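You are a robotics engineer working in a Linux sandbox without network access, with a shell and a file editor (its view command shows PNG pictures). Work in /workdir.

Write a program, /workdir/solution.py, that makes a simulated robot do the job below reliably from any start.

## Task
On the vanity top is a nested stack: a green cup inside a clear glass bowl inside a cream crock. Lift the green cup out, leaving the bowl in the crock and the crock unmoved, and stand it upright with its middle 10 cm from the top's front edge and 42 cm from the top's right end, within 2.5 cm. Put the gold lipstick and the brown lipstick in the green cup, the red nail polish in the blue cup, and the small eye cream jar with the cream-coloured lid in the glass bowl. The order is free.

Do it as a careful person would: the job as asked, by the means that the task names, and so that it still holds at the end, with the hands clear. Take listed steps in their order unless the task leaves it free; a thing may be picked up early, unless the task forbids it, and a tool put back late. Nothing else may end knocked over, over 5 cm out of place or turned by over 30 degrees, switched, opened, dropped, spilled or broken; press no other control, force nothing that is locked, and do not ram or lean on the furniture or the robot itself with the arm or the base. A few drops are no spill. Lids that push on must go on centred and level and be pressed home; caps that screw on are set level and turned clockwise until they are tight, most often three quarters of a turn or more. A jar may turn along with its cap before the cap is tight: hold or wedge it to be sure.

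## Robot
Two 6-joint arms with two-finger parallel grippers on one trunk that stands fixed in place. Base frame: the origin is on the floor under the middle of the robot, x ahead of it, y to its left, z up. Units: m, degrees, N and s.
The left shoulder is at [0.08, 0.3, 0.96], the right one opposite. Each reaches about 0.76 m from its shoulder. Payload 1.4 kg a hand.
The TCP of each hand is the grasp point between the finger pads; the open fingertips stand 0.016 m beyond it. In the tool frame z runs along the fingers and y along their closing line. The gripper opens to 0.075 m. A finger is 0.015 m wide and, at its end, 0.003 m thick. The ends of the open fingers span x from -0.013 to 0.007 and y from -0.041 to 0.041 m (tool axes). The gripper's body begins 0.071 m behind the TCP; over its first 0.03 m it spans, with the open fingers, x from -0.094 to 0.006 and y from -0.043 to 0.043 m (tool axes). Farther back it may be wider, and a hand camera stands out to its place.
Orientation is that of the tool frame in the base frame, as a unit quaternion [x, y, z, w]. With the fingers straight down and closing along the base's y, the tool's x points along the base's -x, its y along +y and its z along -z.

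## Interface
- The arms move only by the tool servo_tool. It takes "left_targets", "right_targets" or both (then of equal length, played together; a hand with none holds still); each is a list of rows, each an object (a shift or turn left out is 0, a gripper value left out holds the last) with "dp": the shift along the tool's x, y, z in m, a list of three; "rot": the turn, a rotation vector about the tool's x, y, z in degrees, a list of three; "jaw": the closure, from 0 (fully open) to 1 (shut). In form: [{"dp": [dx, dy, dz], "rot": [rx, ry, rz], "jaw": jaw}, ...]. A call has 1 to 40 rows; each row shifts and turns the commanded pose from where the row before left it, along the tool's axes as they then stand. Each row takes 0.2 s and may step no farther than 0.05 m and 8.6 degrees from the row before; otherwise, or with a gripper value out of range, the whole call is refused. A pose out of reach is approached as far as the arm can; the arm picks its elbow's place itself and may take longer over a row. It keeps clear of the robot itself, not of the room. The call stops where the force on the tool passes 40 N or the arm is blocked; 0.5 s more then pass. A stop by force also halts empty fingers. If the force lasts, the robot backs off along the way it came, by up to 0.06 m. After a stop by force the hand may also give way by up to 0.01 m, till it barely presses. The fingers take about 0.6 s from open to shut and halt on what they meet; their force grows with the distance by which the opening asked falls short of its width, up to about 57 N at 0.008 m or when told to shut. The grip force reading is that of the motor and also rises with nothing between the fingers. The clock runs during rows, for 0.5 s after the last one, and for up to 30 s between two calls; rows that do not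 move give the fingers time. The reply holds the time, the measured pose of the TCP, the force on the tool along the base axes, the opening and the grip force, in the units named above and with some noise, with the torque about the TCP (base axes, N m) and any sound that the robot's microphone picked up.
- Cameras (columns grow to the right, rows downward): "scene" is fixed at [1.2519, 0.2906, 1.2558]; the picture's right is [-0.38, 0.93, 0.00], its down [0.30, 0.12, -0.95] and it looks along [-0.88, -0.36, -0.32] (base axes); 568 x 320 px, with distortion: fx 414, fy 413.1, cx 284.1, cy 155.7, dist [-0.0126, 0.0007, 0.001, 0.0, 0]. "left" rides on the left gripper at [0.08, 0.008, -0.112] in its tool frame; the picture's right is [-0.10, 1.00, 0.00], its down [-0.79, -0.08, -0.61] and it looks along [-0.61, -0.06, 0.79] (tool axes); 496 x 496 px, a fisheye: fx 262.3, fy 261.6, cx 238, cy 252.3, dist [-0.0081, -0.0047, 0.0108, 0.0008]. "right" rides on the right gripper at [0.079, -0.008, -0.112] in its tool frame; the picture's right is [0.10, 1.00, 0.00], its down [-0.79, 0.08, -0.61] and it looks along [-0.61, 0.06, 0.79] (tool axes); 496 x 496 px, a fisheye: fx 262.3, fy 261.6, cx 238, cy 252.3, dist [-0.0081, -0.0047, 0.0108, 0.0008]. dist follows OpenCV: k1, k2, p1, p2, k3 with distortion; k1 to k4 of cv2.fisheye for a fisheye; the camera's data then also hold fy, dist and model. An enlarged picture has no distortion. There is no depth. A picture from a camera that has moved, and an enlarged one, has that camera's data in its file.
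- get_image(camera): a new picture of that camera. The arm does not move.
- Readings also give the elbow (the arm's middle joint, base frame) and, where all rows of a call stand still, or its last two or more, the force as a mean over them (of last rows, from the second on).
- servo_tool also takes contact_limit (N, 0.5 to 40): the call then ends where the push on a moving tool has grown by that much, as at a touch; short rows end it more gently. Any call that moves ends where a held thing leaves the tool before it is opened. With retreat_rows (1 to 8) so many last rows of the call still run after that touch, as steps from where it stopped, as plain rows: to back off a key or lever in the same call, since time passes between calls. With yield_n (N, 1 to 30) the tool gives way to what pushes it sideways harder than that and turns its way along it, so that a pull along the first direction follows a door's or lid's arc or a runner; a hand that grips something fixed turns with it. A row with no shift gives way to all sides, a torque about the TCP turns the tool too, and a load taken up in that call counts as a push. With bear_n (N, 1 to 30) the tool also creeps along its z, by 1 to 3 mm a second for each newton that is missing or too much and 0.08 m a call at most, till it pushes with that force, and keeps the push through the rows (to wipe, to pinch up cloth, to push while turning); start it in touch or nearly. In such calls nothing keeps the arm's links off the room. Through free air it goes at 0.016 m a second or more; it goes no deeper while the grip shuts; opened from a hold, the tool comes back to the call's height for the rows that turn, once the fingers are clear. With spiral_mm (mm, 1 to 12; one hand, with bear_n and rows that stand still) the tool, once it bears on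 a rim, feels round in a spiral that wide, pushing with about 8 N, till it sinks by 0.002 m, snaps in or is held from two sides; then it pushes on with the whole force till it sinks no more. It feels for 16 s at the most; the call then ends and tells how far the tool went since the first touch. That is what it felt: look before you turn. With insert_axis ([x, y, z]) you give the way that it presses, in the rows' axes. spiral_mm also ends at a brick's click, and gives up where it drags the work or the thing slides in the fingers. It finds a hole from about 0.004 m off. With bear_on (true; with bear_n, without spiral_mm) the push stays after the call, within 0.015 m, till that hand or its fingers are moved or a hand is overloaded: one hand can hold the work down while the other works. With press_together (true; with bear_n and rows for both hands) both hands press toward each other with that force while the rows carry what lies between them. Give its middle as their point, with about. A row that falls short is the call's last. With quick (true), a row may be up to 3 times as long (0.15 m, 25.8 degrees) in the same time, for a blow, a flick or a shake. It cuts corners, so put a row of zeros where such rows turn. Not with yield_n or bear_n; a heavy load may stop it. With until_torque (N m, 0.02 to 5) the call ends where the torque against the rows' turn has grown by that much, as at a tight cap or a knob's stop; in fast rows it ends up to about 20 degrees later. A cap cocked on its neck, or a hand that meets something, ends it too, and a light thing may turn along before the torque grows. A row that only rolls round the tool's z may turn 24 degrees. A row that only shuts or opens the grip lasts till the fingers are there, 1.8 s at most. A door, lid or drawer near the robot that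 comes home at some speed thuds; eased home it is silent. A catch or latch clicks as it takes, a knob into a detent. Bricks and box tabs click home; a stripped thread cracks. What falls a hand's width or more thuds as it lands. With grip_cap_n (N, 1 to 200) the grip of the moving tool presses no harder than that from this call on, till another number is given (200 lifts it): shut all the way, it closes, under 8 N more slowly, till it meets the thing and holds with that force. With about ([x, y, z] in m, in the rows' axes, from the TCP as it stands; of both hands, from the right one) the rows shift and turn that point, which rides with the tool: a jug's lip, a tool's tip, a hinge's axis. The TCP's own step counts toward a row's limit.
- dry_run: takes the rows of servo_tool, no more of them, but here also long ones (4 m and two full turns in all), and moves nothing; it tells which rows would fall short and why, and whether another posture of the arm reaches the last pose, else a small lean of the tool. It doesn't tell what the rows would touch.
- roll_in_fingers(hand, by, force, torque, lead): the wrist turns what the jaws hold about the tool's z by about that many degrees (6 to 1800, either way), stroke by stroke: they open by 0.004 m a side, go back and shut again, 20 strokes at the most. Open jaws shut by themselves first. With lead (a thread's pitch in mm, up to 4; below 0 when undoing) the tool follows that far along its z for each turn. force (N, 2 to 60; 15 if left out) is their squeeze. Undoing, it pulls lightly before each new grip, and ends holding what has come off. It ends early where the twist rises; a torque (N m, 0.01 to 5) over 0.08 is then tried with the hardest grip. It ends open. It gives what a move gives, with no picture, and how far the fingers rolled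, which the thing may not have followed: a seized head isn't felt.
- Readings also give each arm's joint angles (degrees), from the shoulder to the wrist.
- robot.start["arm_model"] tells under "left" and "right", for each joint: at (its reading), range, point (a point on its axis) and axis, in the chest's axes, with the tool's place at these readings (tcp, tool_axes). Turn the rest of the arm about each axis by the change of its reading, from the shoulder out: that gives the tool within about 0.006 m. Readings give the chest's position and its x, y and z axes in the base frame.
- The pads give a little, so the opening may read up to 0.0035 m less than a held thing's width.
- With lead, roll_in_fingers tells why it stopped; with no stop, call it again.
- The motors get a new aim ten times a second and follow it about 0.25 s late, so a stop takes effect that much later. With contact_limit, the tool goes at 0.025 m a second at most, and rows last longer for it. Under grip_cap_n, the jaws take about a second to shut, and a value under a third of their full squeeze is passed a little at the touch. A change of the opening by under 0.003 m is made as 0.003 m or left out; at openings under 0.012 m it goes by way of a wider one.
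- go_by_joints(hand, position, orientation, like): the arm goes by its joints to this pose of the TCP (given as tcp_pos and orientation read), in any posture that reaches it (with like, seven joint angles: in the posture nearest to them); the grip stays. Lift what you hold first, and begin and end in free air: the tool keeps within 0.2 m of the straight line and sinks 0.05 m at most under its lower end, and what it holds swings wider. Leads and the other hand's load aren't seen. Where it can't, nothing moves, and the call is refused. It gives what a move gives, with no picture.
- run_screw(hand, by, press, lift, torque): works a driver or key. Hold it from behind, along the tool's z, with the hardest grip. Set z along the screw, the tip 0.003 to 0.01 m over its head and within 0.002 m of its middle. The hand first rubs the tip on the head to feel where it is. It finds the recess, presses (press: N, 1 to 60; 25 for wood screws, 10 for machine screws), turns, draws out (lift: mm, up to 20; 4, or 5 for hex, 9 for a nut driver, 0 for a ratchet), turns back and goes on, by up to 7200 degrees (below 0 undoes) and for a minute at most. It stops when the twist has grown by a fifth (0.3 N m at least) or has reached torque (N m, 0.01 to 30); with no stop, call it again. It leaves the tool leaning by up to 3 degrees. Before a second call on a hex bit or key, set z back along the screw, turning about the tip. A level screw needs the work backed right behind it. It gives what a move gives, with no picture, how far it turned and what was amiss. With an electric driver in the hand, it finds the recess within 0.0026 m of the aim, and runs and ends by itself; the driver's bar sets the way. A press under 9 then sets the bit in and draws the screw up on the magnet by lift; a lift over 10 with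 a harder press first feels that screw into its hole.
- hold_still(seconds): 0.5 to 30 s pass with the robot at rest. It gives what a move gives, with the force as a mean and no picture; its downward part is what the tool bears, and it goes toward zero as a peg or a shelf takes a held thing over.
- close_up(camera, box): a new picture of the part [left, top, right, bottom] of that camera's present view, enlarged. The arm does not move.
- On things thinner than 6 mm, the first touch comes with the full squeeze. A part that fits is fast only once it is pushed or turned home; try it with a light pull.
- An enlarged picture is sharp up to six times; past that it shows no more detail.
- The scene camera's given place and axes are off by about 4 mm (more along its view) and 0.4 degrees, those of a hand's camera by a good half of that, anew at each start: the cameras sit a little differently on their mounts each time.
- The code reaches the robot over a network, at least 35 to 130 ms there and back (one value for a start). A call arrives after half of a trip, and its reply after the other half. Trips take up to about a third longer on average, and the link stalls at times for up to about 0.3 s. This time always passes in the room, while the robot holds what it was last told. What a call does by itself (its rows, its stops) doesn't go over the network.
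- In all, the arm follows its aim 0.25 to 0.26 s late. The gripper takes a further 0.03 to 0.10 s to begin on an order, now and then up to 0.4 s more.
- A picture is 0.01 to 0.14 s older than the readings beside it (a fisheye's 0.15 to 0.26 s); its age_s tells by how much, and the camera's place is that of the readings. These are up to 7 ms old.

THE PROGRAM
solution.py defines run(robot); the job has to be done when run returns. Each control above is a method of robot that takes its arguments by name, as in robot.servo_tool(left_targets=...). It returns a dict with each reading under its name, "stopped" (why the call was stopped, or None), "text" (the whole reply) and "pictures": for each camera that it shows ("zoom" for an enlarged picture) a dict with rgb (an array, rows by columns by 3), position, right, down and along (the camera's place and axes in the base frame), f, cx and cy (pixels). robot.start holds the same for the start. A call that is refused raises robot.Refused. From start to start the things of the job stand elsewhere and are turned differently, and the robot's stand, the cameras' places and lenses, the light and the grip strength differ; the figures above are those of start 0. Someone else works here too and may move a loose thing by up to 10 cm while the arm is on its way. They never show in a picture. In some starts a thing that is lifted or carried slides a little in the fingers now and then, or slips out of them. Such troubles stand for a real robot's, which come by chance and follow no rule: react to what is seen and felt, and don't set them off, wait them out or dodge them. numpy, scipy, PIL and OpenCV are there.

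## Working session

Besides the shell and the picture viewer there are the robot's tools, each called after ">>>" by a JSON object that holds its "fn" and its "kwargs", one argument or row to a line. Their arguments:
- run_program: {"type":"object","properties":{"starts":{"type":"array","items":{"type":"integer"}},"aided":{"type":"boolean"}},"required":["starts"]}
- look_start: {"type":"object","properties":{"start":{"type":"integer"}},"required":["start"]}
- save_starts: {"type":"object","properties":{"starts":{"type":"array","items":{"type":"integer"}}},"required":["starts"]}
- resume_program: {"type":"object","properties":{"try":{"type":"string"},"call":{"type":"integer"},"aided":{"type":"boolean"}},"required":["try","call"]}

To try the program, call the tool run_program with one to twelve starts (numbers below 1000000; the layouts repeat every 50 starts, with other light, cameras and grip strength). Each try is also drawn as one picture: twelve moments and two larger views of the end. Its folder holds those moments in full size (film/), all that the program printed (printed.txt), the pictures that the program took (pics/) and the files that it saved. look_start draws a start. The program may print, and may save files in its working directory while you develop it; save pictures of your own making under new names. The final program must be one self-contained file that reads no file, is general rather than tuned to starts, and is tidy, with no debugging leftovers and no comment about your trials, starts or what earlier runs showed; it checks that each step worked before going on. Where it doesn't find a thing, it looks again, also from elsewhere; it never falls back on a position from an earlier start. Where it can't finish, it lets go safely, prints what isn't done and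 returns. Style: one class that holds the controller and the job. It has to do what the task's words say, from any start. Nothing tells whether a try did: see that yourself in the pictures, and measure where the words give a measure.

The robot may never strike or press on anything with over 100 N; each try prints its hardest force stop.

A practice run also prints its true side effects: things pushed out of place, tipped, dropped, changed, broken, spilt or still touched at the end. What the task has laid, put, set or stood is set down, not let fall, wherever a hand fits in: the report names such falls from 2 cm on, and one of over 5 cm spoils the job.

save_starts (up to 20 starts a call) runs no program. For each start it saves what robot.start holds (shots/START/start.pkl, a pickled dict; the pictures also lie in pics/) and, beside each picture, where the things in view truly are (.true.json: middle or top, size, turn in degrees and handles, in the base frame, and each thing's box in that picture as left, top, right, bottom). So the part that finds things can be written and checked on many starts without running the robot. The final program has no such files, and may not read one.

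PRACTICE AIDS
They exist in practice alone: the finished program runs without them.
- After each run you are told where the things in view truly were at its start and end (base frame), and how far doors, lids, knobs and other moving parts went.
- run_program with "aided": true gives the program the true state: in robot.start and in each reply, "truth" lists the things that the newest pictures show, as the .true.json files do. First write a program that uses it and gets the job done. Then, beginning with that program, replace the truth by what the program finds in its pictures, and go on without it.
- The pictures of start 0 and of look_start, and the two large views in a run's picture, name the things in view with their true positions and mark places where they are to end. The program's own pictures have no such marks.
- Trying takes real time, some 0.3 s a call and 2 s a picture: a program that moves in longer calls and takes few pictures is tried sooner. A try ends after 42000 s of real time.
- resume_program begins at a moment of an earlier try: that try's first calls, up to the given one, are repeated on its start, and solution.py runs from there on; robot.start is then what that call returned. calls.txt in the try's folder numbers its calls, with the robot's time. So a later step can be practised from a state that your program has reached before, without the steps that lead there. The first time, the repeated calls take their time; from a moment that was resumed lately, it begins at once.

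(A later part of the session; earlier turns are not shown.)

```bash
cd /workdir/dev && cat mot.py
```

```text
JOINTS = [0, 1, 3, 4, 5, 6]
ELBOW = 2
FRICTION = np.radians([0.17, 0.1, 0.47, 0.42, 0.3, 0.28])
FRICTION_BY_LEVER = np.radians([0.0, 1.1, 0.0, 0.0, 0.0, 0.0])
STIFFNESS = np.array([80.0, 80.0, 80.0, 20.0, 10.0, 10.0])
STOP_MARGIN = np.radians([3, 3, 13, 3, 3, 3])
WIDE = 0.075
WORK_AREA = np.array([(0.28, -0.36, TOP_Z), (0.88, 0.36, TOP_Z)])
CLUTTER = Record(inward=0.38, z=1.15, x=0.72, low=0.1)


def frame(pos=(0.0, 0.0, 0.0), rot=np.eye(3)):
    pos, rot = np.asarray(pos, float), np.asarray(rot, float)
    pose = np.zeros(np.broadcast_shapes(pos.shape[:-1], rot.shape[:-2]) + (4, 4))
    pose[..., :3, :3], pose[..., :3, 3], pose[..., 3, 3] = rot, pos, 1.0
    return pose


def spun(axis, degrees):
    turns = Rotation.from_rotvec(np.outer(np.radians(degrees), np.eye(3)[axis]))
    return frame(rot=turns.as_matrix().reshape(np.shape(degrees) + (3, 3)))


def carried(pose, points):
    return points @ np.swapaxes(pose[..., :3, :3], -1, -2) + pose[..., None, :3, 3]


def pose_of(body):
    return frame(body.pos, body.rot)


def set_pose(body, pose):
    body.pos, body.rot = pose[:3, 3].copy(), pose[:3, :3].copy()
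    return body


def difference(goal, pose):
    """The shift and the turn, in the base frame, that lead from `pose` to `goal`."""
    relative = goal[..., :3, :3] @ np.swapaxes(pose[..., :3, :3], -1, -2)
    return np.concatenate([goal[..., :3, 3] - pose[..., :3, 3], rotvec_of(relative)], axis=-1)


def choices(*values):
    return [column.ravel() for column in np.meshgrid(*values, indexing="ij")]


def make_arm(start, name):
    model, chest = start["arm_model"][name], frame(start["chest position"], np.transpose(start["chest axes"]))
    points = carried(chest, np.array(model["point"])[JOINTS])
    axes = unit(np.array(model["axis"])[JOINTS] @ chest[:3, :3].T)
    twists = np.zeros((6, 4, 4))
    twists[:, :3, :3], twists[:, :3, 3] = np.cross(np.eye(3), axes[:, None]), np.cross(points, axes)
    tool = chest @ frame(model["tcp"], Rotation.from_matrix(np.transpose(model["tool_axes"])).as_matrix())
    low, high = np.radians(model["range"])[JOINTS].T
    lens_view = make_view(start["pictures"][name])
    lens = np.linalg.inv(tool) @ pose_of(lens_view.camera)
    set_pose(lens_view.camera, frame())
    mask_solids(lens_view, [carried(np.linalg.inv(lens), solid) for solid in hand_solids(WIDE)], 3)
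    return Record(name=name, points=points, axes=axes, twists=twists, tool=tool, at=np.radians(model["at"])[JOINTS],
                  low=low + STOP_MARGIN, high=high - STOP_MARGIN, lens=lens, errors=np.zeros(15), held=None,
                  load=0.0, load_doubt=0.0, calibrated=False, lens_view=lens_view)


def chain(arm, angles, true=True):
    """The tool's pose, its Jacobian and the joints' places at these readings: as they truly are, or as read."""
    play, offsets, mounting = np.split(arm.errors * true, [6, 12])
    turned = (angles + play + offsets - arm.at)[..., None, None]
    links = np.eye(4) + np.sin(turned) * arm.twists + (1 - np.cos(turned)) * (arm.twists @ arm.twists)
    links[..., 0, :3, 3] += mounting
    for k in range(1, 6):
        links[..., k, :, :] = links[..., k - 1, :, :] @ links[..., k, :, :]
    tool = links[..., 5, :, :] @ arm.tool
    joints = (links[..., :3, :3] @ arm.points[..., None])[..., 0] + links[..., :3, 3]
    axes = (links[..., :3, :3] @ arm.axes[..., None])[..., 0]
    jacobian = np.concatenate([np.cross(axes, tool[..., None, :3, 3] - joints), axes], axis=-1)
    return tool, np.swapaxes(jacobian, -1, -2), joints


def tool_of(arm):
    return chain(arm, arm.angles)[0]


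def sag(arm, angles):
    """How far each joint has to lead for each newton that the hand carries."""
    return chain(arm, angles)[1][..., 2, :] / STIFFNESS


def friction(arm, angles):
    """How far each joint has to lead before it moves."""
    return FRICTION + FRICTION_BY_LEVER * np.abs(chain(arm, angles)[1][..., 2, :])


def stretch(arm):
    """How far each joint turns for each metre that the arm stretches out."""
    _, jacobian, joints = chain(arm, arm.angles)
    return np.linalg.solve(jacobian.T @ jacobian + 2e-5 * np.eye(6), jacobian[:3].T @ unit(joints[3] - joints[1]))


def parked(arm):
    side = np.sign(arm.points[0, 1])
    return solve(arm, (frame([0.34, 0.39 * side, 1.07]) @ spun(2, 10.0 * side) @ spun(1, 148.0))[None])[0][0]


def solve(arm, poses):
    """Joint readings that truly bring the tool to each pose, and which of the poses they reach."""
    angles = np.tile(np.radians([0.0, 50.0, 70.0, 20.0, 90.0, 0.0]), (len(poses), 1))
    heading = poses[:, :2, 3] - arm.points[0, :2]
    angles[:, 0] = np.arctan2(heading[:, 1], heading[:, 0]) * arm.axes[0, 2]
    scale, open_ = np.array([1, 1, 1, 0.2, 0.2, 0.2]), np.arange(len(poses))
    for _ in range(14):
        if len(open_):
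            tool, jacobian, _ = chain(arm, angles[open_])
            error, jacobian = difference(poses[open_], tool) * scale, jacobian * scale[:, None]
            normal = np.swapaxes(jacobian, 1, 2)
            step = np.linalg.solve(normal @ jacobian + 1e-5 * np.eye(6), normal @ error[..., None])[..., 0]
            step /= np.maximum(np.abs(step).max(axis=1, keepdims=True) / 0.5, 1.0)
            angles[open_] = np.clip(angles[open_] + step, arm.low, arm.high)
            open_ = open_[np.linalg.norm(error, axis=1) > 3e-4]
    return angles, ~np.isin(np.arange(len(poses)), open_)


def reach(arm, pose):
    """Joint readings for a pose, with the fingers leaning as little as it takes to get there."""
    angles, reached = solve(arm, pose @ spun(1, [0, -1, -2, 2, -3, -4, 4, -6, -8]))
    if not reached.any():
        raise RuntimeError(f"the {arm.name} arm can't reach far enough")
    return angles[reached.argmax()]


def hand_spheres(arm, opening):
    """Spheres (x, y, z, radius) in the tool frame that cover the fingers, the gripper and its camera."""
    depths = FINGER[-1, 0] + (FINGER[0, 0] - FINGER[-1, 0]) * np.linspace(0, 1, 19) ** 1.4
    fingers = [finger_section(depths, side, opening) for side in (-1, 1)]
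    groups = [(np.reshape(fingers, (-1, 3)), 0.0),
              (box(np.linspace(-0.082, -0.006, 4), np.linspace(-0.036, 0.036, 5), [-0.074]), 0.013),
              (box([-0.044], [0.0], [-0.11, -0.14, -0.17, -0.2]), 0.034),
              (box(np.linspace(0.0, 0.07, 6), [arm.lens[1, 3] / 2], [-0.116]), 0.008),
              (carried(arm.lens, box([0.0], [0.0], [-0.012])), 0.019)]
    return np.vstack([np.c_[points, np.full(len(points), radius)] for points, radius in groups])


def profile(thing):
    return np.concatenate([part.h for part in thing.parts]), np.concatenate([part.r for part in thing.parts])


def skin(thing):
    """Points on a thing's side, in its own frame."""
    h, angle = choices(np.linspace(0, thing.height, 8), np.radians(np.arange(0, 360, 36)))
    r = np.interp(h, *profile(thing))
    return np.c_[r * np.cos(angle), r * np.sin(angle), h]


def distance(points, thing, solid=False):
    local = (points - thing.pos) @ thing.rot
    side = np.hypot(local[..., 0], local[..., 1]) - np.interp(local[..., 2], *profile(thing))
    if thing.name in VESSELS and not solid:
        side = np.abs(side + VESSELS[thing.name].wall / 2) - VESSELS[thing.name].wall / 2
    end = np.maximum(-local[..., 2], local[..., 2] - thing.height)
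    return np.hypot(np.maximum(side, 0), np.maximum(end, 0)) + np.minimum(np.maximum(side, end), 0)


def clearances(arm, angles, room):
    """How far the arm, and what it holds, stay from the room's things, the top and the clutter at its back."""
    tool, _, joints = chain(arm, angles)
    spheres = hand_spheres(arm, room.opening)
    forearm = joints[..., 3:4, :] + np.linspace(0, 1, 6)[:, None] * (joints[..., 2:3, :] - joints[..., 3:4, :])
    points = np.concatenate([carried(tool, spheres[:, :3]), forearm, carried(tool, room.load)], axis=-2)
    radii = np.r_[spheres[:, 3], [0.04] * 6]
    loaded = np.arange(points.shape[-2]) >= len(radii)
    free = points[..., 2] - room.floor + room.landing * loaded
    if room.top:
        inward = (points - room.top.pos) @ room.top.rot[:, 0]
        free = np.minimum(free, np.maximum(CLUTTER.inward - inward, points[..., 2] - CLUTTER.z))
    else:
        free = np.minimum(free - CLUTTER.low, np.maximum(CLUTTER.x - points[..., 0], points[..., 2] - CLUTTER.z))
    for thing in room.things:
        free = np.minimum(free, distance(points, thing) + loaded * bool(thing.within))
    return (free[..., :len(radii)] - radii).min(axis=-1), free[..., len(radii):].min(axis=-1, initial=1.0)


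def strokes(poses, shifts, leans):
    """Short straight paths from each pose, along which the fingers lean forward by `leans` degrees."""
    share = np.linspace(0, 1, 5)
    return frame(shifts[..., None, :] * share[:, None]) @ poses[:, None] @ spun(1, -np.outer(leans, share))


def rate(arm, paths, room, base):
    """The cost of each path: `base`, plus what its worst moments cost in nearness to joint stops and in tightness."""
    strain, tightness = np.zeros((2, len(paths)))
    for k, stage in enumerate([0, -1] + list(range(1, paths.shape[1] - 1))):
        cost = base + strain + tightness
        live = np.argsort(cost)[:150 if k > 1 else 1500]
        live = live[np.isfinite(cost[live])]
        angles, reached = solve(arm, paths[live, stage])
        live, angles = live[reached], angles[reached]
        strain[np.setdiff1d(np.arange(len(paths)), live)] = np.inf
        slack = np.minimum(angles - arm.low, arm.high - angles)
        slack[:, ELBOW] = 0.6 * (1 - np.cos(slack[:, ELBOW])) - 0.01
        strain[live] = np.maximum(strain[live], ((0.1 / (slack + 0.04)) ** 2).sum(axis=1))
        hand, load = clearances(arm, angles, room)
        tight = (0.012 / np.maximum(hand, 1e-4)) ** 2 + (0.012 / np.maximum(load + 0.005, 1e-4)) ** 2
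        tightness[live] = np.maximum(tightness[live], np.where((hand > 0.002) & (load > -0.002), tight, np.inf))
    return base + strain + tightness


def route(arm, goal, room):
    """Joint waypoints to `goal` by the two detours that keep farthest from everything, or None."""
    ends = []
    rise, back, lean = choices([0.0, 0.03, 0.07, 0.12], [0.0, 0.05, 0.12], [0.0, 14.0])
    for angles in (arm.angles, goal):
        tool = chain(arm, angles)[0]
        outward = unit((tool[:3, 3] - arm.points[0]) * [1, 1, 0])
        vias, reached = solve(arm, frame(rise[:, None] * UP - back[:, None] * outward) @ tool @ spun(1, -lean))
        ends.append(np.vstack([angles, vias[1:][reached[1:]]]))

    def effort(start, end, count):
        share = np.linspace(0, 1, count + 1)[1:, None]
        gap = np.minimum(*clearances(arm, start[..., None, :] + share * (end - start)[..., None, :], room))
        length = np.linalg.norm((end - start) * [0.6, 0.5, 0.4, 0.2, 0.2, 0.1], axis=-1)
        return length * (1 + ((0.04 / np.maximum(gap, 0.002)) ** 2 + 1e6 * (gap < -0.002)).mean(axis=-1))

    first, second = ends
    cost = effort(first[0], first, 5)[:, None] + effort(first[:, None], second, 14) + effort(second, second[0], 5)
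    i, j = np.unravel_index(cost.argmin(), cost.shape)
    return [first[i], second[j], goal] if cost[i, j] < 500 else None


def viewpoint(arm, room, focus, targets, earlier):
    """Joint readings from which the hand's camera looks steeply down on `focus`, with most of `targets` in sight."""
    heading = focus - arm.points[0]
    middle = np.radians([0, 35, 85, 0, 90, 0]) + np.arctan2(heading[1], heading[0]) * arm.axes[0, 2] * np.eye(6)[0]
    angles = middle + np.radians([30, 45, 55, 80, 45, 108]) * np.random.default_rng(len(earlier)).uniform(-1, 1, (30000, 6))
    cameras = chain(arm, angles)[0] @ arm.lens
    eyes = cameras[:, :3, 3]
    around = focus + box((-0.03, 0.03), (-0.03, 0.03), (0.02, 0.09))
    local = (np.vstack([around, targets]) - eyes[:, None]) @ cameras[:, :3, :3]
    shown = sample(cv2.erode(arm.lens_view.clear, np.ones((31, 31)), borderValue=0), project(arm.lens_view, local)) * (local[..., 2] > 0)
    sight = eyes - around.mean(axis=0)
    score = 5 * shown[:, :8].mean(axis=1) + 2.5 * shown[:, 8:].mean(axis=1) + unit(local[:, :8].mean(axis=1))[:, 2]
    score -= 3 * np.arccos(unit(sight)[:, 2]) + 5 * np.abs(np.linalg.norm(sight, axis=1) - 0.24)
    score -= 0.08 * np.linalg.norm(angles - arm.angles, axis=1)
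    for view in earlier:
        score -= 1.5 * ramp(np.linalg.norm(eyes - view.camera.pos, axis=1), 0.15, 0.0)
    best = angles[np.argsort(-score)[:600]]
    return best[np.minimum(clearances(arm, best, changed(room, floor=TOP_Z + 0.09))[0], 0.05).argmax()]
```

```bash
cd /workdir/dev && sed -n 1,350p job.py
```

```text
GOAL = np.array([0.10, 0.42, 0.0])
# heights of the grip on the thing, the point of the pads that meets its axis, and the opening before
GRIPS = {
    "green cup": Record(heights=(0.068, 0.077), pad=(-0.002, 0.0, 0.005), opening=WIDE),
    "gold lipstick": Record(heights=(0.052, 0.061), pad=(0.0, 0.0, 0.006), opening=0.048),
    "brown lipstick": Record(heights=(0.052, 0.061), pad=(0.0, 0.0, 0.006), opening=0.048),
    "nail polish": Record(heights=(0.058,), pad=(0.0, 0.0, 0.006), opening=0.046),
    "jar": Record(heights=(0.030,), pad=(0.0, 0.0, 0.005), opening=0.064),
}
GRIP_FORCE = 25
RELEASE = 0.008
PLAY = 0.005
CONVINCING = 0.55
CHORES = {"nail polish": "blue cup", "green cup": None, "gold lipstick": "green cup",
          "brown lipstick": "green cup", "jar": "crock"}
PLACES = {None: "at its place", "blue cup": "in the blue cup", "green cup": "in the green cup", "crock": "in the glass bowl"}
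STRIKING = ["blue cup", "nail polish", "gold lipstick", "brown lipstick"]
NAMES = ["crock", "green cup", *STRIKING, "jar"]


def spot_of(place):
    return place.body.pos + place.body.rot @ place.offset


class VanityJob:
    def __init__(self, robot):
        self.robot = robot
        self.arms = [make_arm(robot.start, name) for name in ("left", "right")]
        self.scene = make_view(robot.start["pictures"]["scene"]).camera
        self.scene.name = "scene"
        self.belief = make_belief((self.scene, [0.005] * 3 + [0.007] * 3),
                                  *((arm, [PLAY] * 6 + [0.045] * 6 + [0.004] * 3) for arm in self.arms))
        self.things, self.top, self.whites, self.busy = {}, None, {}, self.arms[0]
        self.read(robot.start)
        for arm in self.arms:
            arm.sent = arm.seen_at = arm.angles

    # Moving the arms

    def read(self, reply):
        for arm in self.arms:
            angles = np.radians(reply[arm.name + "_joint angles"])[JOINTS]
            read = frame(reply[arm.name + "_tcp_pos"], Rotation.from_quat(reply[arm.name + "_orientation"]).as_matrix())
            tool, jacobian, _ = chain(arm, angles, true=False)
            weighted = jacobian.T * [25, 25, 25, 0.25, 0.25, 0.25]
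            arm.angles = angles + np.linalg.solve(weighted @ jacobian + np.eye(6), weighted @ difference(read, tool))
            arm.opening = reply[arm.name + "_width"]

    def anchor(self, arm, angles):
        """Go to a posture by an absolute command, from which later rows are reckoned."""
        pose = chain(arm, angles, true=False)[0]
        self.read(self.robot.go_by_joints(hand=arm.name, position=pose[:3, 3].tolist(),
                                          orientation=Rotation.from_matrix(pose[:3, :3]).as_quat().tolist(),
                                          like=np.insert(np.degrees(angles), 2, 0.0).tolist()))
        arm.sent, arm.anchored = angles, True

    def send(self, arm, commands, jaw=None, **options):
        """Play joint commands as rows of the tool servo."""
        commands = np.vstack([arm.sent, commands])
        poses = chain(arm, commands, true=False)[0]
        strides = np.linalg.norm(difference(poses[1:], poses[:-1]).reshape(-1, 2, 3), axis=2) / [0.035, 0.11]
        commands = np.vstack([np.linspace(start, end, 2 + int(stride.max()))[1:]
                              for start, end, stride in zip(commands, commands[1:], strides)])
        poses = chain(arm, np.vstack([arm.sent, commands]), true=False)[0]
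        steps = np.linalg.inv(poses[:-1]) @ poses[1:]
        rows = [{"dp": step[:3, 3].tolist(), "rot": np.degrees(rotvec_of(step[:3, :3])).tolist()} for step in steps]
        if jaw is not None:
            rows[0]["jaw"] = jaw
        for k in range(0, len(rows), 40):
            reply = self.robot.servo_tool(**{arm.name + "_targets": rows[k:k + 40]}, **options)
            self.read(reply)
            arm.sent = commands[:k + 40][-1]
            if reply["stopped"]:
                arm.sent, arm.anchored = arm.angles, False
                raise RuntimeError(f"the {arm.name} arm stopped: {reply['stopped']}")
        if arm.held and arm.opening < arm.grasp.width - 0.006:
            raise RuntimeError(f"the {arm.held.name} has left the fingers")

    def drive(self, arm, path, pace=0.025):
        """Follow joint waypoints, leading each joint by what its friction and the load hold back."""
        commands, here = [], arm.angles
        lead = arm.sent - arm.angles - arm.load * sag(arm, here)
        for goal in path:
            move, grip = goal - here, friction(arm, goal)
            way = np.sign(move) * (np.abs(move) > 0.001)
            stuck = np.clip(way * lead, grip, 1.6 * grip) if np.abs(move).max() < 0.015 else grip
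            lead = np.where(way == 0, np.clip(lead, -0.7 * grip, 0.7 * grip), way * stuck)
            tools = chain(arm, np.linspace(here, goal, 9))[0]
            stride = np.linalg.norm(difference(tools[1:], tools[:-1]).reshape(-1, 2, 3), axis=2).max(axis=0)
            count = max(8 * stride[0] / pace, 8 * stride[1] / 0.09, np.abs(move).max() / (4 * pace))
            steps = np.linspace(here, goal, 2 + int(count))[1:]
            commands += list(steps + lead + arm.load * sag(arm, steps))
            here = goal
        self.send(arm, np.clip(commands + commands[-1:] * 2, arm.low - 0.02, arm.high + 0.04))
        if way[ELBOW]:
            self.learn_lag(arm, lead, way != 0)

    @staticmethod
    def learn_lag(arm, lead, moved):
        """Put what the joints lag beyond `lead` down to the load, and to the servo's aim falling short of ours."""
        causes, doubt = np.c_[sag(arm, arm.angles), stretch(arm)], np.diag([arm.load_doubt, 0.001 ** 2])
        lag = arm.sent - arm.angles - lead - arm.load * causes[:, 0]
        spread = causes[moved] @ doubt @ causes[moved].T + 0.005 ** 2 * np.eye(moved.sum())
        gain = doubt @ causes[moved].T @ np.linalg.inv(spread)
        more, short = gain @ lag[moved]
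        arm.load, arm.sent = np.clip(arm.load + more, 0.0, 6.0), arm.sent - short * causes[:, 1]
        arm.load_doubt *= 1 - gain[0] @ causes[moved, 0]

    def slide(self, arm, poses, pace=0.008):
        """Move the tool through poses that lie close together."""
        self.drive(arm, [reach(arm, pose) for pose in poses], pace)

    def settle(self, arm, pose, tolerance=0.0012, nudges=6):
        """Nudge the tool onto a pose; the last millimetres with the wrist, whose steps are finest."""
        goal = reach(arm, pose)
        for _ in range(nudges):
            tool, jacobian, _ = chain(arm, arm.angles)
            error = difference(chain(arm, goal)[0], tool)
            off = np.abs(error[:3] @ tool[:3, :3])
            if off[:2].max() > 0.007 or off[2] > 0.002 + tolerance or np.linalg.norm(error[3:]) > 0.05:
                self.drive(arm, [goal], 0.008)
            elif off[0] > 1.5 * tolerance or off[1] > tolerance:
                wrist = np.linalg.lstsq(jacobian[:3, 3:5], error[:3], rcond=None)[0]
                self.drive(arm, [arm.angles + np.r_[0, 0, 0, wrist, 0]])
            else:
                return

    def jaws(self, arm, opening):
        self.send(arm, [arm.sent] * (7 if opening == 0 else 3), jaw=1 - opening / WIDE, grip_cap_n=GRIP_FORCE)

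    def room(self, opening, without=None, load=None, landing=0.0):
        """What a hand with this opening and load has to keep clear of."""
        for thing in self.things.values():
            if thing.within:
                set_pose(thing, pose_of(self.things[thing.within]) @ thing.seat)
        things = [thing for thing in self.things.values() if not without or without.name not in (thing.name, thing.within)]
        return Record(opening=opening, things=things, top=self.top, floor=TOP_Z, landing=landing,
                      load=np.zeros((0, 3)) if load is None else load)

    def room_for(self, arm):
        return self.room(arm.opening, arm.held, carried(arm.grasp.seat, skin(arm.held)) if arm.held else None)

    def travel(self, arm, goal):
        if np.abs(goal - arm.angles).max() > 0.03:
            path = route(arm, goal, self.room_for(arm))
            if path is None:
                raise RuntimeError(f"no free way for the {arm.name} arm")
            self.drive(arm, path)

    def park(self, but=None):
        for arm in self.arms:
            if arm is not but:
                self.travel(arm, parked(arm))

    def raise_hands(self):
        for arm in self.arms:
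            self.slide(arm, strokes(tool_of(arm)[None], 0.1 * UP, [4.0])[0, 1:], pace=0.025)
            self.anchor(arm, parked(arm))

    # Seeing

    def loose_things(self):
        """The things that rest in the open, rather than in a hand or in the vessel that they are meant for."""
        held = [arm.held.name for arm in self.arms if arm.held]
        return [thing for thing in self.things.values() if not thing.within and thing.name not in held]

    def landmarks(self, but=None):
        return [thing for thing in self.loose_things() if not thing.lost and thing.name != but]

    def missing(self):
        return [name for name in NAMES if name not in self.things or self.things[name].lost]

    def middle(self):
        return np.mean([thing.pos for thing in self.loose_things()] or WORK_AREA, axis=0) * [1, 1, 0] + TOP_Z * UP

    def scene_view(self):
        """A picture from the fixed camera, enlarged about the things once any is known."""
        if self.things:
            whole = make_view(self.robot.start["pictures"]["scene"], self.scene)
            margin = 0.16 if self.missing() else 0.06
            around = box((-margin, margin), (-margin, margin), (0.0, 0.1))
            spots = project(whole, np.vstack([thing.pos + around for thing in self.things.values()]))
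            corners = np.clip([spots.min(axis=0), spots.max(axis=0)], 0, whole.clear.shape[::-1]).astype(int)
            picture = self.robot.close_up(camera="scene", box=corners.ravel().tolist())["pictures"]["zoom"]
        else:
            picture = self.robot.get_image(camera="scene")["pictures"]["scene"]
        view = make_view(picture, self.scene)
        balance(view, white_of(view, self.middle()))
        self.register(view)
        return view

    def hand_view(self, arm):
        """A picture from the hand, without the hand itself; its camera is where the arm's model expects it."""
        view = make_view(self.robot.get_image(camera=arm.name)["pictures"][arm.name])
        tool = tool_of(arm)
        set_pose(view.camera, tool @ arm.lens)
        balance(view, self.whites.setdefault(arm.name, white_of(view, self.middle())))
        if not arm.calibrated and arm.opening > WIDE - 0.002:
            self.calibrate_lens(arm, view)
            set_pose(view.camera, tool @ arm.lens)
        mask_solids(view, [carried(tool, solid) for solid in hand_solids(arm.opening)], 3)
        self.expect(arm, view, PLAY)
        return view

    def expect(self, arm, view, play):
        """Enter a hand's camera in the belief, tied to its arm's errors, of which the play changes with posture."""
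        kept = 0.85 * np.exp(-np.linalg.norm(arm.angles - arm.seen_at))
        fading = np.r_[[kept] * 6, [1.0] * 9]
        arm.errors, arm.seen_at = fading * arm.errors, arm.angles
        admit(self.belief, arm, [play * np.sqrt(1 - kept ** 2)] * 6 + [5e-4] * 6 + [1e-4] * 3, arm, np.diag(fading))
        tool, jacobian, _ = chain(arm, arm.angles)
        camera = set_pose(view.camera, tool @ arm.lens)
        jacobian = np.c_[jacobian, jacobian, np.eye(6, 3)]
        jacobian[:3] += np.cross(jacobian[3:].T, camera.pos - tool[:3, 3]).T
        admit(self.belief, camera, [3e-4] * 3 + [1e-3] * 3, arm, jacobian)

    @staticmethod
    def calibrate_lens(arm, view):
        """Find the camera's true place on the hand from where it sees the open fingertips."""
        fingers = Record(name="fingers", pos=np.zeros(3), opening=arm.opening, trace=trace_fingers)
        camera = set_pose(view.camera, arm.lens)
        fit([view], [fingers], make_belief((camera, [0.0025] * 3 + [0.002] * 3)), [12, 8, 5, 3, 3])
        edges = edge_evidence(view, fingers, [], 2)
        if (edges.strength.max(axis=1) > 0.3).mean() > 0.7:
            arm.lens, arm.calibrated = pose_of(camera), True

    def register(self, view, astray=0.0, needed=None):
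        """Update the belief from the things that a picture bears out, if they outweigh those that it doesn't."""
        landmarks = self.landmarks()
        for thing in landmarks:
            loosen(self.belief, thing, on_top(0.003 if thing is needed else 0.0005))
        before = [(body, dict(vars(body))) for body in (self.belief, *self.belief.bodies.values())]
        things = landmarks
        for _ in range(2):
            fit([view], things, self.belief, [24] * (astray > 0) + [16, 10, 6, 4, 3], landmarks,
                aim_roughly(view, things, astray) if astray else None)
            seen, borne = np.reshape([agreement(view, thing, self.landmarks(thing.name)) for thing in landmarks], (-1, 2)).T
            view.found = {t.name: (a, b) for t, a, b in zip(landmarks, seen, borne)}
            fitting = [thing for thing, stray in zip(landmarks, (seen > 0.2) & (borne < 0.4)) if not stray]
            convincing = seen @ (borne > 0.5) >= 0.5 * seen.sum()
            if convincing and len(fitting) >= len(things):
                return True
            for body, state in before:
                vars(body).update(state)
            things = fitting
        return False

    def glance(self, arm, needed=None):
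        """A picture from the hand at close quarters, or None if it doesn't fit what is known."""
        view = self.hand_view(arm)
        if arm.held:
            self.check_hold(arm, view)
        return view if self.register(view, 0.0, needed) or needed and self.register(view, 0.05, needed) else None

    def doubt(self, view):
        """Give up the things that a picture contradicts; the green cup and the crock go together while nested."""
        found = [(thing, *agreement(view, thing, self.landmarks(thing.name))) for thing in self.landmarks()]
        for thing, seen, borne in found:
            thing.lost = seen > 0.4 and borne < 0.3
        pair = [thing for thing in self.loose_things() if thing.name in ("green cup", "crock")]
        if len(pair) == 2 and np.linalg.norm((pair[0].pos - pair[1].pos)[:2]) < 0.025:
            pair[0].lost = pair[1].lost = pair[0].lost or pair[1].lost

    def look(self, arm, needed=None):
        """Make sure that the things in sight, and the `needed` one above all, are about where they are expected."""
        if needed:
            needed.lost = False
        expected = self.landmarks()
        view = self.glance(arm, needed)
        if view:
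            self.doubt(view)
        if needed and not (view and np.greater(agreement(view, needed, self.landmarks(needed.name)), (0.15, 0.45)).all()):
            needed.lost = True
        for thing in expected:
            if thing.lost:
                raise RuntimeError(f"the {thing.name} is not where it was")

    def check_hold(self, arm, view):
        """Find how the held thing lies in the fingers, then leave it out of the picture."""
        tool, grasp, others = tool_of(arm), arm.grasp, self.landmarks()
        pad = carried(tool, grasp.pad[None])[0]
        start = tool @ grasp.seat
        slide, pivot = choices(np.arange(-0.02, 0.0101, 0.002), np.arange(-36, 37, 3))
        slid = frame(pad) @ frame(rot=tool[:3, :3]) @ spun(1, pivot) @ frame(rot=tool[:3, :3].T) @ frame(-pad) @ start @ frame(slide[:, None] * UP)
        best = None
        for pose in (start, slid[likeness(view, arm.held, slid[:, :3, 3], slid[:, :3, 2]).argmax()]):
            thing = set_pose(changed(arm.held), pose)
            modes = np.kron(np.eye(2), tool[:3, :3])
            modes[:3, 3:] = np.cross(tool[:3, :3].T, thing.pos - pad).T
            spread = modes @ np.diag([0.002, 0.0007, 0.002, 0.015, 0.05, 0.015]) ** 2 @ modes.T
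            fit([view], [thing], make_belief((thing, spread)), [12, 8, 5, 3, 3], others + [thing])
            seen, borne = agreement(view, thing, others)
            if seen > 0.25 and borne > (best[0] + 0.1 if best else 0.8):
                best = borne, pose_of(thing)
        view.hold = best and best[0]
        if best:
            grasp.seat = np.linalg.inv(tool) @ best[1]
        set_pose(arm.held, tool @ grasp.seat)
        mask_solids(view, [carried(pose_of(arm.held), skin(arm.held))], 4)

    def overview(self, arm, focus, earlier):
        """Look down on `focus` from a place that differs from those of the earlier views."""
        targets = [thing.pos + 0.03 * UP for thing in self.loose_things()] or list(WORK_AREA)
        if not self.top:
            targets += list(self.middle() + box([-0.22, -0.1], [-0.15, 0.0, 0.2], [0.0]))
        self.park(but=arm)
        self.travel(arm, viewpoint(arm, self.room(WIDE), focus, np.array(targets), earlier))
        if not arm.calibrated or arm.opening < WIDE - 0.002:
            self.jaws(arm, WIDE)
        known = arm.name in self.whites
        view = self.hand_view(arm)
        if not (known and self.register(view)):
            self.expect(arm, view, 0.03 if known else PLAY)
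            if not self.register(view, 0.17) and len(self.landmarks()) > 2:
                return None
        return view

    def search_top(self, views, name, lying=False):
        """Search the free part of the top for a thing."""
        model, others = make_thing(name, UP), self.landmarks()
        if self.top:
            spots = carried(pose_of(self.top), box(np.arange(0.02, CLUTTER.inward, 0.004), np.arange(0.02, 0.62, 0.004), [0.0]))
        else:
            spots = box(*(np.arange(low, high + 1e-6, 0.004) for low, high in WORK_AREA.T))
        for other in others:
            spots = spots[distance(spots + 0.02 * UP, other, solid=True) > 0.6 * model.radius]
        return search(views, model, resting(model, spots, lying), others)

    def enter(self, thing, spread):
        known = self.things.setdefault(thing.name, thing)
        vars(known).update(vars(thing))
        admit(self.belief, known, spread)

    def search_vessel(self, views, name):
        """Tell whether a thing shows in the vessel that it is meant for, and note how it leans there."""
        thing, vessel = self.things.get(name), self.things.get(CHORES.get(name))
        for view in views if thing and vessel and not vessel.lost else []:
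            patch = peek(view, name, vessel)
            if patch is not None:
                foot = thing.seat[:3, 3] if thing.within else VESSELS[vessel.name].floor * UP
                thing.within, thing.seat, thing.lost = vessel.name, frame(foot, pointing(unit(patch - foot))), False
                return True
        return False

    def seek(self, views, name):
        """Seek a thing in its vessel, else standing on the top, else lying there."""
        if not self.search_vessel(views, name):
            found = self.search_top(views, name)
            if self.top and name in PATCHES and found.score < 0.8:
                lying = self.search_top(views, name, lying=True)
```

```bash
cd /workdir/dev && sed -n 351,700p job.py
```

```text
                found = lying if lying.score > found.score + 0.05 else found
            if found.score > CONVINCING:
                self.enter(found.thing, np.add(found.spread, on_top(0.01)))

    def account(self, views):
        """Doubt the things that the newest view contradicts, and seek those that are missing."""
        self.doubt(views[-1])
        sought = self.missing()
        if "green cup" in sought and "crock" in sought:
            stack = self.search_top(views, "stack")
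            if stack.score > CONVINCING:
                self.enter(make_thing("crock", stack.thing.pos), on_top(0.02))
                self.enter(make_thing("green cup", stack.thing.pos + BOWL_FLOOR * UP), on_top(0.02))
        for name in NAMES if self.top else STRIKING:
            if name in self.missing():
                self.seek(views, name)
        if self.missing() != sought:
            fit(views, self.landmarks(), self.belief, [5, 3, 3])

    def find_top(self, views):
        top = find_corner(views, self.landmarks())
        if top:
            fit(views, [top], make_belief((top, [0.01, 0.01, 1e-4, 1e-4, 1e-4, 0.05])), [10, 6, 4, 3], self.landmarks())
            self.top = top
            admit(self.belief, top, [0.01, 0.01, 1e-4, 1e-4, 1e-4, 0.03])
            fit(views, [top], self.belief, [4, 3], self.landmarks())

    def first_survey(self):
        self.account([self.scene_view()])
        views = [self.scene_view()]
        self.account(views)
        for k in range(6):
            view = self.overview(self.arms[1 - k % 2], self.middle(), views)
            views += [view] if view else []
            if not self.top:
                self.find_top(views[1:])
            self.account(views)
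            if k and self.top and not self.missing():
                return

    def survey(self, arm, focus):
        """Look the top over, from ever new places for as long as a thing is missing and not given up."""
        views = []
        for k in range(7):
            if k == 1:
                self.park()
                views.append(self.scene_view())
            else:
                view = self.overview(self.arms[k % 2] if k > 3 else arm, focus, views)
                views += [view] if view else []
            if views:
                self.account(views)
            wanted = [thing for thing in self.things.values() if thing.lost and thing.sought < 7]
            if views and not wanted:
                return
            for thing in wanted:
                thing.sought += 1
                focus = thing.pos

    # Planning

    def place_for(self, thing):
        """Where a thing belongs: on the floor of its vessel, or at the goal on the top."""
        vessel = self.things.get(CHORES[thing.name])
        if vessel:
            return Record(vessel=vessel, body=vessel, offset=VESSELS[vessel.name].floor * UP)
        return Record(vessel=None, body=self.top, offset=GOAL)

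    def places_aside(self, thing):
        """A few roomy places on the top, near a thing and within reach of both arms, but away from the goal."""
        offsets = box(np.arange(0.05, 0.25, 0.01), np.arange(0.05, 0.5, 0.01), [0.0])
        spots = carried(pose_of(self.top), offsets)
        gap = np.linalg.norm(offsets - GOAL, axis=1) - 0.07 * (thing.name != "green cup")
        for other in self.loose_things():
            gap = np.minimum(gap, distance(spots + 0.01 * UP, other, solid=True))
        far = np.max([np.linalg.norm(spots - arm.points[1], axis=1) for arm in self.arms], axis=0)
        merit = np.minimum(gap - thing.radius, 0.05) - 0.1 * np.linalg.norm(spots - thing.pos, axis=1) - (far - 0.64).clip(0)
        for _ in range(5):
            offset = offsets[merit.argmax()]
            merit[np.linalg.norm(offsets - offset, axis=1) < 0.04] = -np.inf
            yield Record(vessel=None, body=self.top, offset=offset)

    def plan_release(self, arm, thing, hold, place):
        """The cheapest way down to a place with this hold (the tool's pose in the thing's frame)."""
        vessel, spot = place.vessel, spot_of(place)
        ahead = unit(np.cross(hold[:3, 1], UP))
        hold = frame(rot=[ahead, np.cross(UP, ahead), UP]) @ hold
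        outward = spot - arm.points[0]
        radii, bearings = choices((0.008, 0.014), np.radians(np.arange(0, 360, 45)))
        offsets = np.r_[np.zeros((1, 3)), np.c_[radii * np.cos(bearings), radii * np.sin(bearings), 0 * radii]]
        swing, tilt, lean, drop, k = choices(
            (-30, -15, 0, 15, 30), (-36, -28, -21, -14, -7, 0, 7, 14) if vessel else (-12, -9, -6, -3, 0, 3), (0, 12),
            (-0.003, 0.004, 0.01, 0.015, 0.022, 0.034) if vessel else (-0.003,), range(len(offsets) if vessel else 1))
        lift = drop + profile(thing)[1][0] * np.abs(np.sin(np.radians(tilt)))
        heading = spun(2, np.degrees(np.arctan2(outward[1], outward[0])) + swing)
        resting = frame(spot + lift[:, None] * UP) @ heading @ frame(offsets[k]) @ spun(1, -tilt)
        rise = vessel.height - VESSELS[vessel.name].floor + 0.018 - drop if vessel else 0.03 - drop
        base = (swing / 40) ** 2 + (tilt / (9 if vessel else 2)) ** 2 + (lean / 12) ** 2 + ((drop + 0.003) / 0.01) ** 2 + (drop / 0.018) ** 4
        if vessel:
            inside = [other for other in self.things.values() if other.within == vessel.name and other is not thing]
            if list(CHORES.values()).count(vessel.name) > len(inside) + 1:
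                base += 10 * (tilt * offsets[k, 0] > -0.05)
            elif not inside:
                base += 6 * (k > 0)
            base[distance(carried(resting, skin(thing)[::3]), vessel).min(axis=1) < 0] = np.inf
            swept = carried(resting, np.outer(np.linspace(0.005, thing.height, 15), UP))
            for other in inside:
                base += ((thing.radius + 0.003 - distance(swept, other).min(axis=1)).clip(0) / 0.0035) ** 2
        paths = strokes(resting @ hold, rise[:, None] * UP, lean)
        width = 2 * np.interp(hold[2, 3], *profile(thing))
        room = self.room(min(width + RELEASE, WIDE), thing, carried(np.linalg.inv(hold), skin(thing)), 0.025)
        cost = rate(arm, paths, room, base)
        best = cost.argmin()
        return Record(cost=cost[best], path=frame(-spot) @ paths[best], foot=resting[best, :3, 3] - spot, touches=drop[best] < 0, note=(swing[best], tilt[best], lean[best], drop[best], k[best]))

    def grasps(self, arm, thing):
        """For each way to hold a thing, the cheapest way in and the way up."""
        grip, lying = GRIPS[thing.name], thing.rot[2, 2] < 0.6
        pad = np.array([0.0, 0.0, max(FINGER[-1, 0] - 0.4 * thing.radius, 0.005)] if lying else grip.pad)
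        rims = [other.pos[2] + other.height for other in self.landmarks(thing.name)
                if np.linalg.norm((other.pos - thing.pos)[:2]) < other.radius]
        rise = max(rims, default=thing.pos[2] + 0.01) - thing.pos[2] + 0.016
        outward = unit((thing.pos - arm.points[0]) * [1, 1, 0])
        spin, lean = choices(np.arange(0, 360, 5), (0, 10))
        for pitch, height in zip(*choices(np.arange(58, 119, 6) if lying else np.arange(10, 83, 4), grip.heights)):
            hold = frame(height * UP) @ spun(1, 180.0 - pitch) @ frame(-pad)
            poses = pose_of(thing) @ spun(2, spin) @ hold
            inward, upward = strokes(poses, -0.05 * poses[:, :3, 2], 0 * lean), strokes(poses, rise * UP, lean)
            facing, roll = np.cross(poses[:, :3, 1], UP) @ outward, poses[:, 2, 1]
            base = (pitch / 55) ** 2 + (lean / 10) ** 2 + (roll / 0.2) ** 2 + (height - grip.heights[0]) / 0.009
            base = np.where(poses[:, 2, 2] < -0.6, base, np.inf) if lying else np.where(facing > 0.5, base + 4 * (1 - facing), np.inf)
            floor = TOP_Z - 0.005 * lying
            cost = rate(arm, inward, changed(self.room(grip.opening, thing), floor=floor), base)
            load = carried(np.linalg.inv(hold), skin(thing))
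            cost = rate(arm, upward, changed(self.room(2 * thing.radius, thing, load, 0.025), floor=floor), cost)
            best = cost.argmin()
            yield Record(cost=cost[best], arm=arm, thing=thing, hold=hold, pad=pad, inward=frame(-thing.pos) @ inward[best],
                         upward=frame(-thing.pos) @ upward[best], note=(pitch, height, np.degrees(np.arccos(facing[best])).round(), lean[best]))

    def plan_grasp(self, thing, place):
        """The grasp that best suits both the picking up and the setting down; a lying thing may go in either end first."""
        ways_up = [thing] + [other_end_down(thing)] * bool(thing.rot[2, 2] < 0.6 and place.vessel)
        options = [option for arm in self.arms for way_up in ways_up for option in self.grasps(arm, way_up)]
        chosen, least = None, np.inf
        for option in sorted(options, key=lambda option: option.cost):
            if option.cost + 1 < least:
                option.release = self.plan_release(option.arm, option.thing, option.hold, place)
                if option.cost + option.release.cost < least:
                    chosen, least = option, option.cost + option.release.cost
        return chosen and changed(chosen, place=place)

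    def choose(self, thing):
        """The plan to carry a thing to its place; failing that, to set aside a neighbour or the thing itself."""
        place = self.place_for(thing)
        ends = np.array([thing.pos, spot_of(place)]) + 0.02 * UP
        gaps = {other.name: distance(ends, other).min() for other in self.landmarks(thing.name) if other.name in PATCHES}
        movable = [self.things[name] for name in sorted(gaps, key=gaps.get) if gaps[name] < 0.09] + [thing]
        for load, target in [(thing, place)] + [(other, next(self.places_aside(other))) for other in movable]:
            plan = self.plan_grasp(load, target)
            if plan:
                return plan
        raise RuntimeError(f"no way to carry the {thing.name}")

    # Handling

    def pick(self, plan):
        arm, thing, planned = plan.arm, self.things[plan.thing.name], plan.thing.rot
        opening = GRIPS[thing.name].opening
        if plan.thing is not thing:
            self.enter(plan.thing, LYING)

        def along(path):
            return frame(thing.pos, thing.rot @ planned.T if planned[2, 2] < 0.6 else np.eye(3)) @ path

        self.park(but=arm)
        self.jaws(arm, opening)
        self.travel(arm, reach(arm, along(plan.inward[-1])))
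        self.look(arm, thing)
        self.slide(arm, along(plan.inward[[3, 2]]))
        self.look(arm, thing)
        self.settle(arm, along(plan.inward[2]))
        self.slide(arm, along(plan.inward[[1, 0]]), 0.005)
        self.settle(arm, along(plan.inward[0]), nudges=3)
        self.jaws(arm, 0.0)
        if abs(arm.opening + 0.001 - 2 * np.interp(plan.hold[2, 3], *profile(thing))) > 0.005:
            self.jaws(arm, opening)
            raise RuntimeError(f"the fingers missed the {thing.name}")
        arm.grasp = Record(seat=np.linalg.inv(tool_of(arm)) @ pose_of(thing), width=arm.opening, pad=plan.pad)
        arm.held, arm.load, arm.load_doubt = thing, 0.0, (thing.radius * thing.height / 0.0016) ** 2
        upward = along(plan.upward)
        self.slide(arm, upward[1:3])
        self.slide(arm, upward[3:])
        self.settle(arm, upward[-1], 0.004)
        self.look(arm)

    def way_down(self, arm, place):
        plan = self.plan_release(arm, arm.held, np.linalg.inv(arm.grasp.seat), place)
        if not np.isfinite(plan.cost):
            raise RuntimeError(f"no way to set the {arm.held.name} down")
        return plan

    def put(self, arm, place):
        thing, vessel = arm.held, place.vessel

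        def down(stages):
            slid = (plan.path[0] @ arm.grasp.seat)[:3, 3] - plan.foot
            return frame(spot_of(place) - slid) @ plan.path[stages]

        plan = self.way_down(arm, place)
        self.travel(arm, reach(arm, down(4)))
        self.look(arm, vessel)
        plan = self.way_down(arm, place)
        self.settle(arm, down(4), 0.003)
        self.slide(arm, down([3, 2]))
        self.look(arm, vessel)
        self.settle(arm, down(2), 0.002)
        self.slide(arm, down([1]), 0.005)
        self.settle(arm, down(1), 0.002, nudges=2)
        arm.load_doubt = 0.0
        self.slide(arm, down([0]), 0.004)
        if plan.touches or (tool_of(arm) - down(0))[2, 3] > 0.003:
            arm.load *= not plan.touches
            self.slide(arm, down([0]), 0.002)
        if (tool_of(arm) - down(0))[2, 3] > 0.02:
            raise RuntimeError(f"something is in the way of the {thing.name}")
        self.let_go(arm, place)
        self.back_off(arm)

    def let_go(self, arm, place):
        """Open the fingers; should they jam against a vessel's wall, ease them off it and open them higher up."""
        thing = set_pose(arm.held, tool_of(arm) @ arm.grasp.seat)
        thing.pos[2], thing.lost = spot_of(place)[2], True
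        arm.held, arm.load = None, 0.0
        if place.vessel:
            thing.within, thing.seat = place.vessel.name, np.linalg.inv(pose_of(place.vessel)) @ pose_of(thing)
            loosen(self.belief, place.vessel, on_top(0.003))
        else:
            self.enter(changed(thing, rot=np.eye(3), lost=False), on_top(0.006))
        opening = min(arm.opening + RELEASE, WIDE)
        for _ in range(3):
            self.jaws(arm, opening)
            if arm.opening > opening - 0.002:
                return
            self.jaws(arm, arm.opening - 0.003)
            self.slide(arm, [frame(0.006 * UP) @ tool_of(arm)])

    def back_off(self, arm):
        """Note a thing that has left the fingers, and draw the hand back the freest way."""
        if arm.held and arm.opening < arm.grasp.width - 0.006:
            set_pose(arm.held, tool_of(arm) @ arm.grasp.seat)
            arm.held.pos[2], arm.held.lost = TOP_Z, True
            arm.held, arm.load, arm.load_doubt = None, 0.0, 0.0
        tool = tool_of(arm)
        back, rise, lean = choices((0.0, 0.02, 0.04, 0.06), (0.0, 0.02, 0.04, 0.06), (0, 8))
        paths = strokes(np.tile(tool, (len(back), 1, 1)), rise[:, None] * UP - back[:, None] * tool[:3, 2], lean)[:, 1:]
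        angles, reached = solve(arm, paths.reshape(-1, 4, 4))
        gaps = np.minimum(*clearances(arm, angles, self.room_for(arm))).reshape(len(paths), -1)
        merit = 3 * gaps.min(axis=1).clip(max=0.005) + gaps.clip(max=0.03).mean(axis=1) - 1e-4 * lean
        merit -= ~reached.reshape(gaps.shape).all(axis=1)
        self.drive(arm, angles.reshape(len(paths), -1, 6)[merit.argmax()], 0.008)
        if not arm.anchored:
            self.anchor(arm, arm.angles)

    def attempt(self, step, *arguments):
        """Take a step, and tell whether it went through."""
        try:
            step(*arguments)
            return True
        except (RuntimeError, self.robot.Refused) as mishap:
            print(f"Mishap: {mishap}.")
            return False

    def recover(self, arm):
        """Draw back after a mishap and, if the hand is still laden, see what has changed."""
        self.back_off(arm)
        if arm.held:
            self.account([view for view in (self.scene_view(), self.glance(arm)) if view])

    def carry(self, thing):
        """Carry out a plan for a thing; if setting it down keeps failing, set it down nearby."""
        plan = self.choose(thing)
        arm = self.busy = plan.arm
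        if not self.attempt(self.pick, plan):
            self.attempt(self.recover, arm)
        for place in itertools.chain([plan.place] * 3, self.places_aside(self.things[plan.thing.name])):
            if not arm.held:
                return
            if not self.attempt(self.put, arm, place):
                self.attempt(self.recover, arm)

    def let_down(self, arm):
        """As a last resort, lower the held thing where it is and let go of it."""
        tool = tool_of(arm)
        height = carried(tool @ arm.grasp.seat, skin(arm.held))[:, 2].min() - TOP_Z
        self.attempt(self.slide, arm, strokes(tool[None], -height * UP, [0.0])[0, 1:])
        self.let_go(arm, Record(vessel=None, body=arm.held, offset=np.zeros(3)))
        self.back_off(arm)

    # The job

    def done(self, name):
        thing = self.things.get(name)
        if not thing or thing.lost:
            return False
        if CHORES[name]:
            return thing.within == CHORES[name]
        return thing.rot[2, 2] > 0.95 and np.linalg.norm(thing.pos - spot_of(self.place_for(thing))) < 0.015

    def ready(self, name):
        """Whether a thing and its vessel are at hand, and the green cup is out of the way where that matters."""
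        if {name, CHORES[name]} & set(self.missing()):
            return False
        return CHORES[name] not in ("green cup", "crock") or self.done("green cup")

    def work(self):
        tries = dict.fromkeys(CHORES, 0)
        self.raise_hands()
        self.first_survey()
        while self.top:
            waiting = [name for name in CHORES if not self.done(name) and self.ready(name) and tries[name] < 6]
            if not waiting:
                break
            thing = self.things[min(waiting, key=lambda name: tries[name] // 2)]
            tries[thing.name] += 1
            self.attempt(self.carry, thing)
            if self.busy.held:
                return self.let_down(self.busy)
            self.attempt(self.survey, self.busy, thing.pos)

    def run(self):
        self.attempt(self.work)
        self.attempt(self.park)
        for name, vessel in CHORES.items():
            if not self.done(name):
                print(f"Not done: the {name} is not {PLACES[vessel]}.")
```

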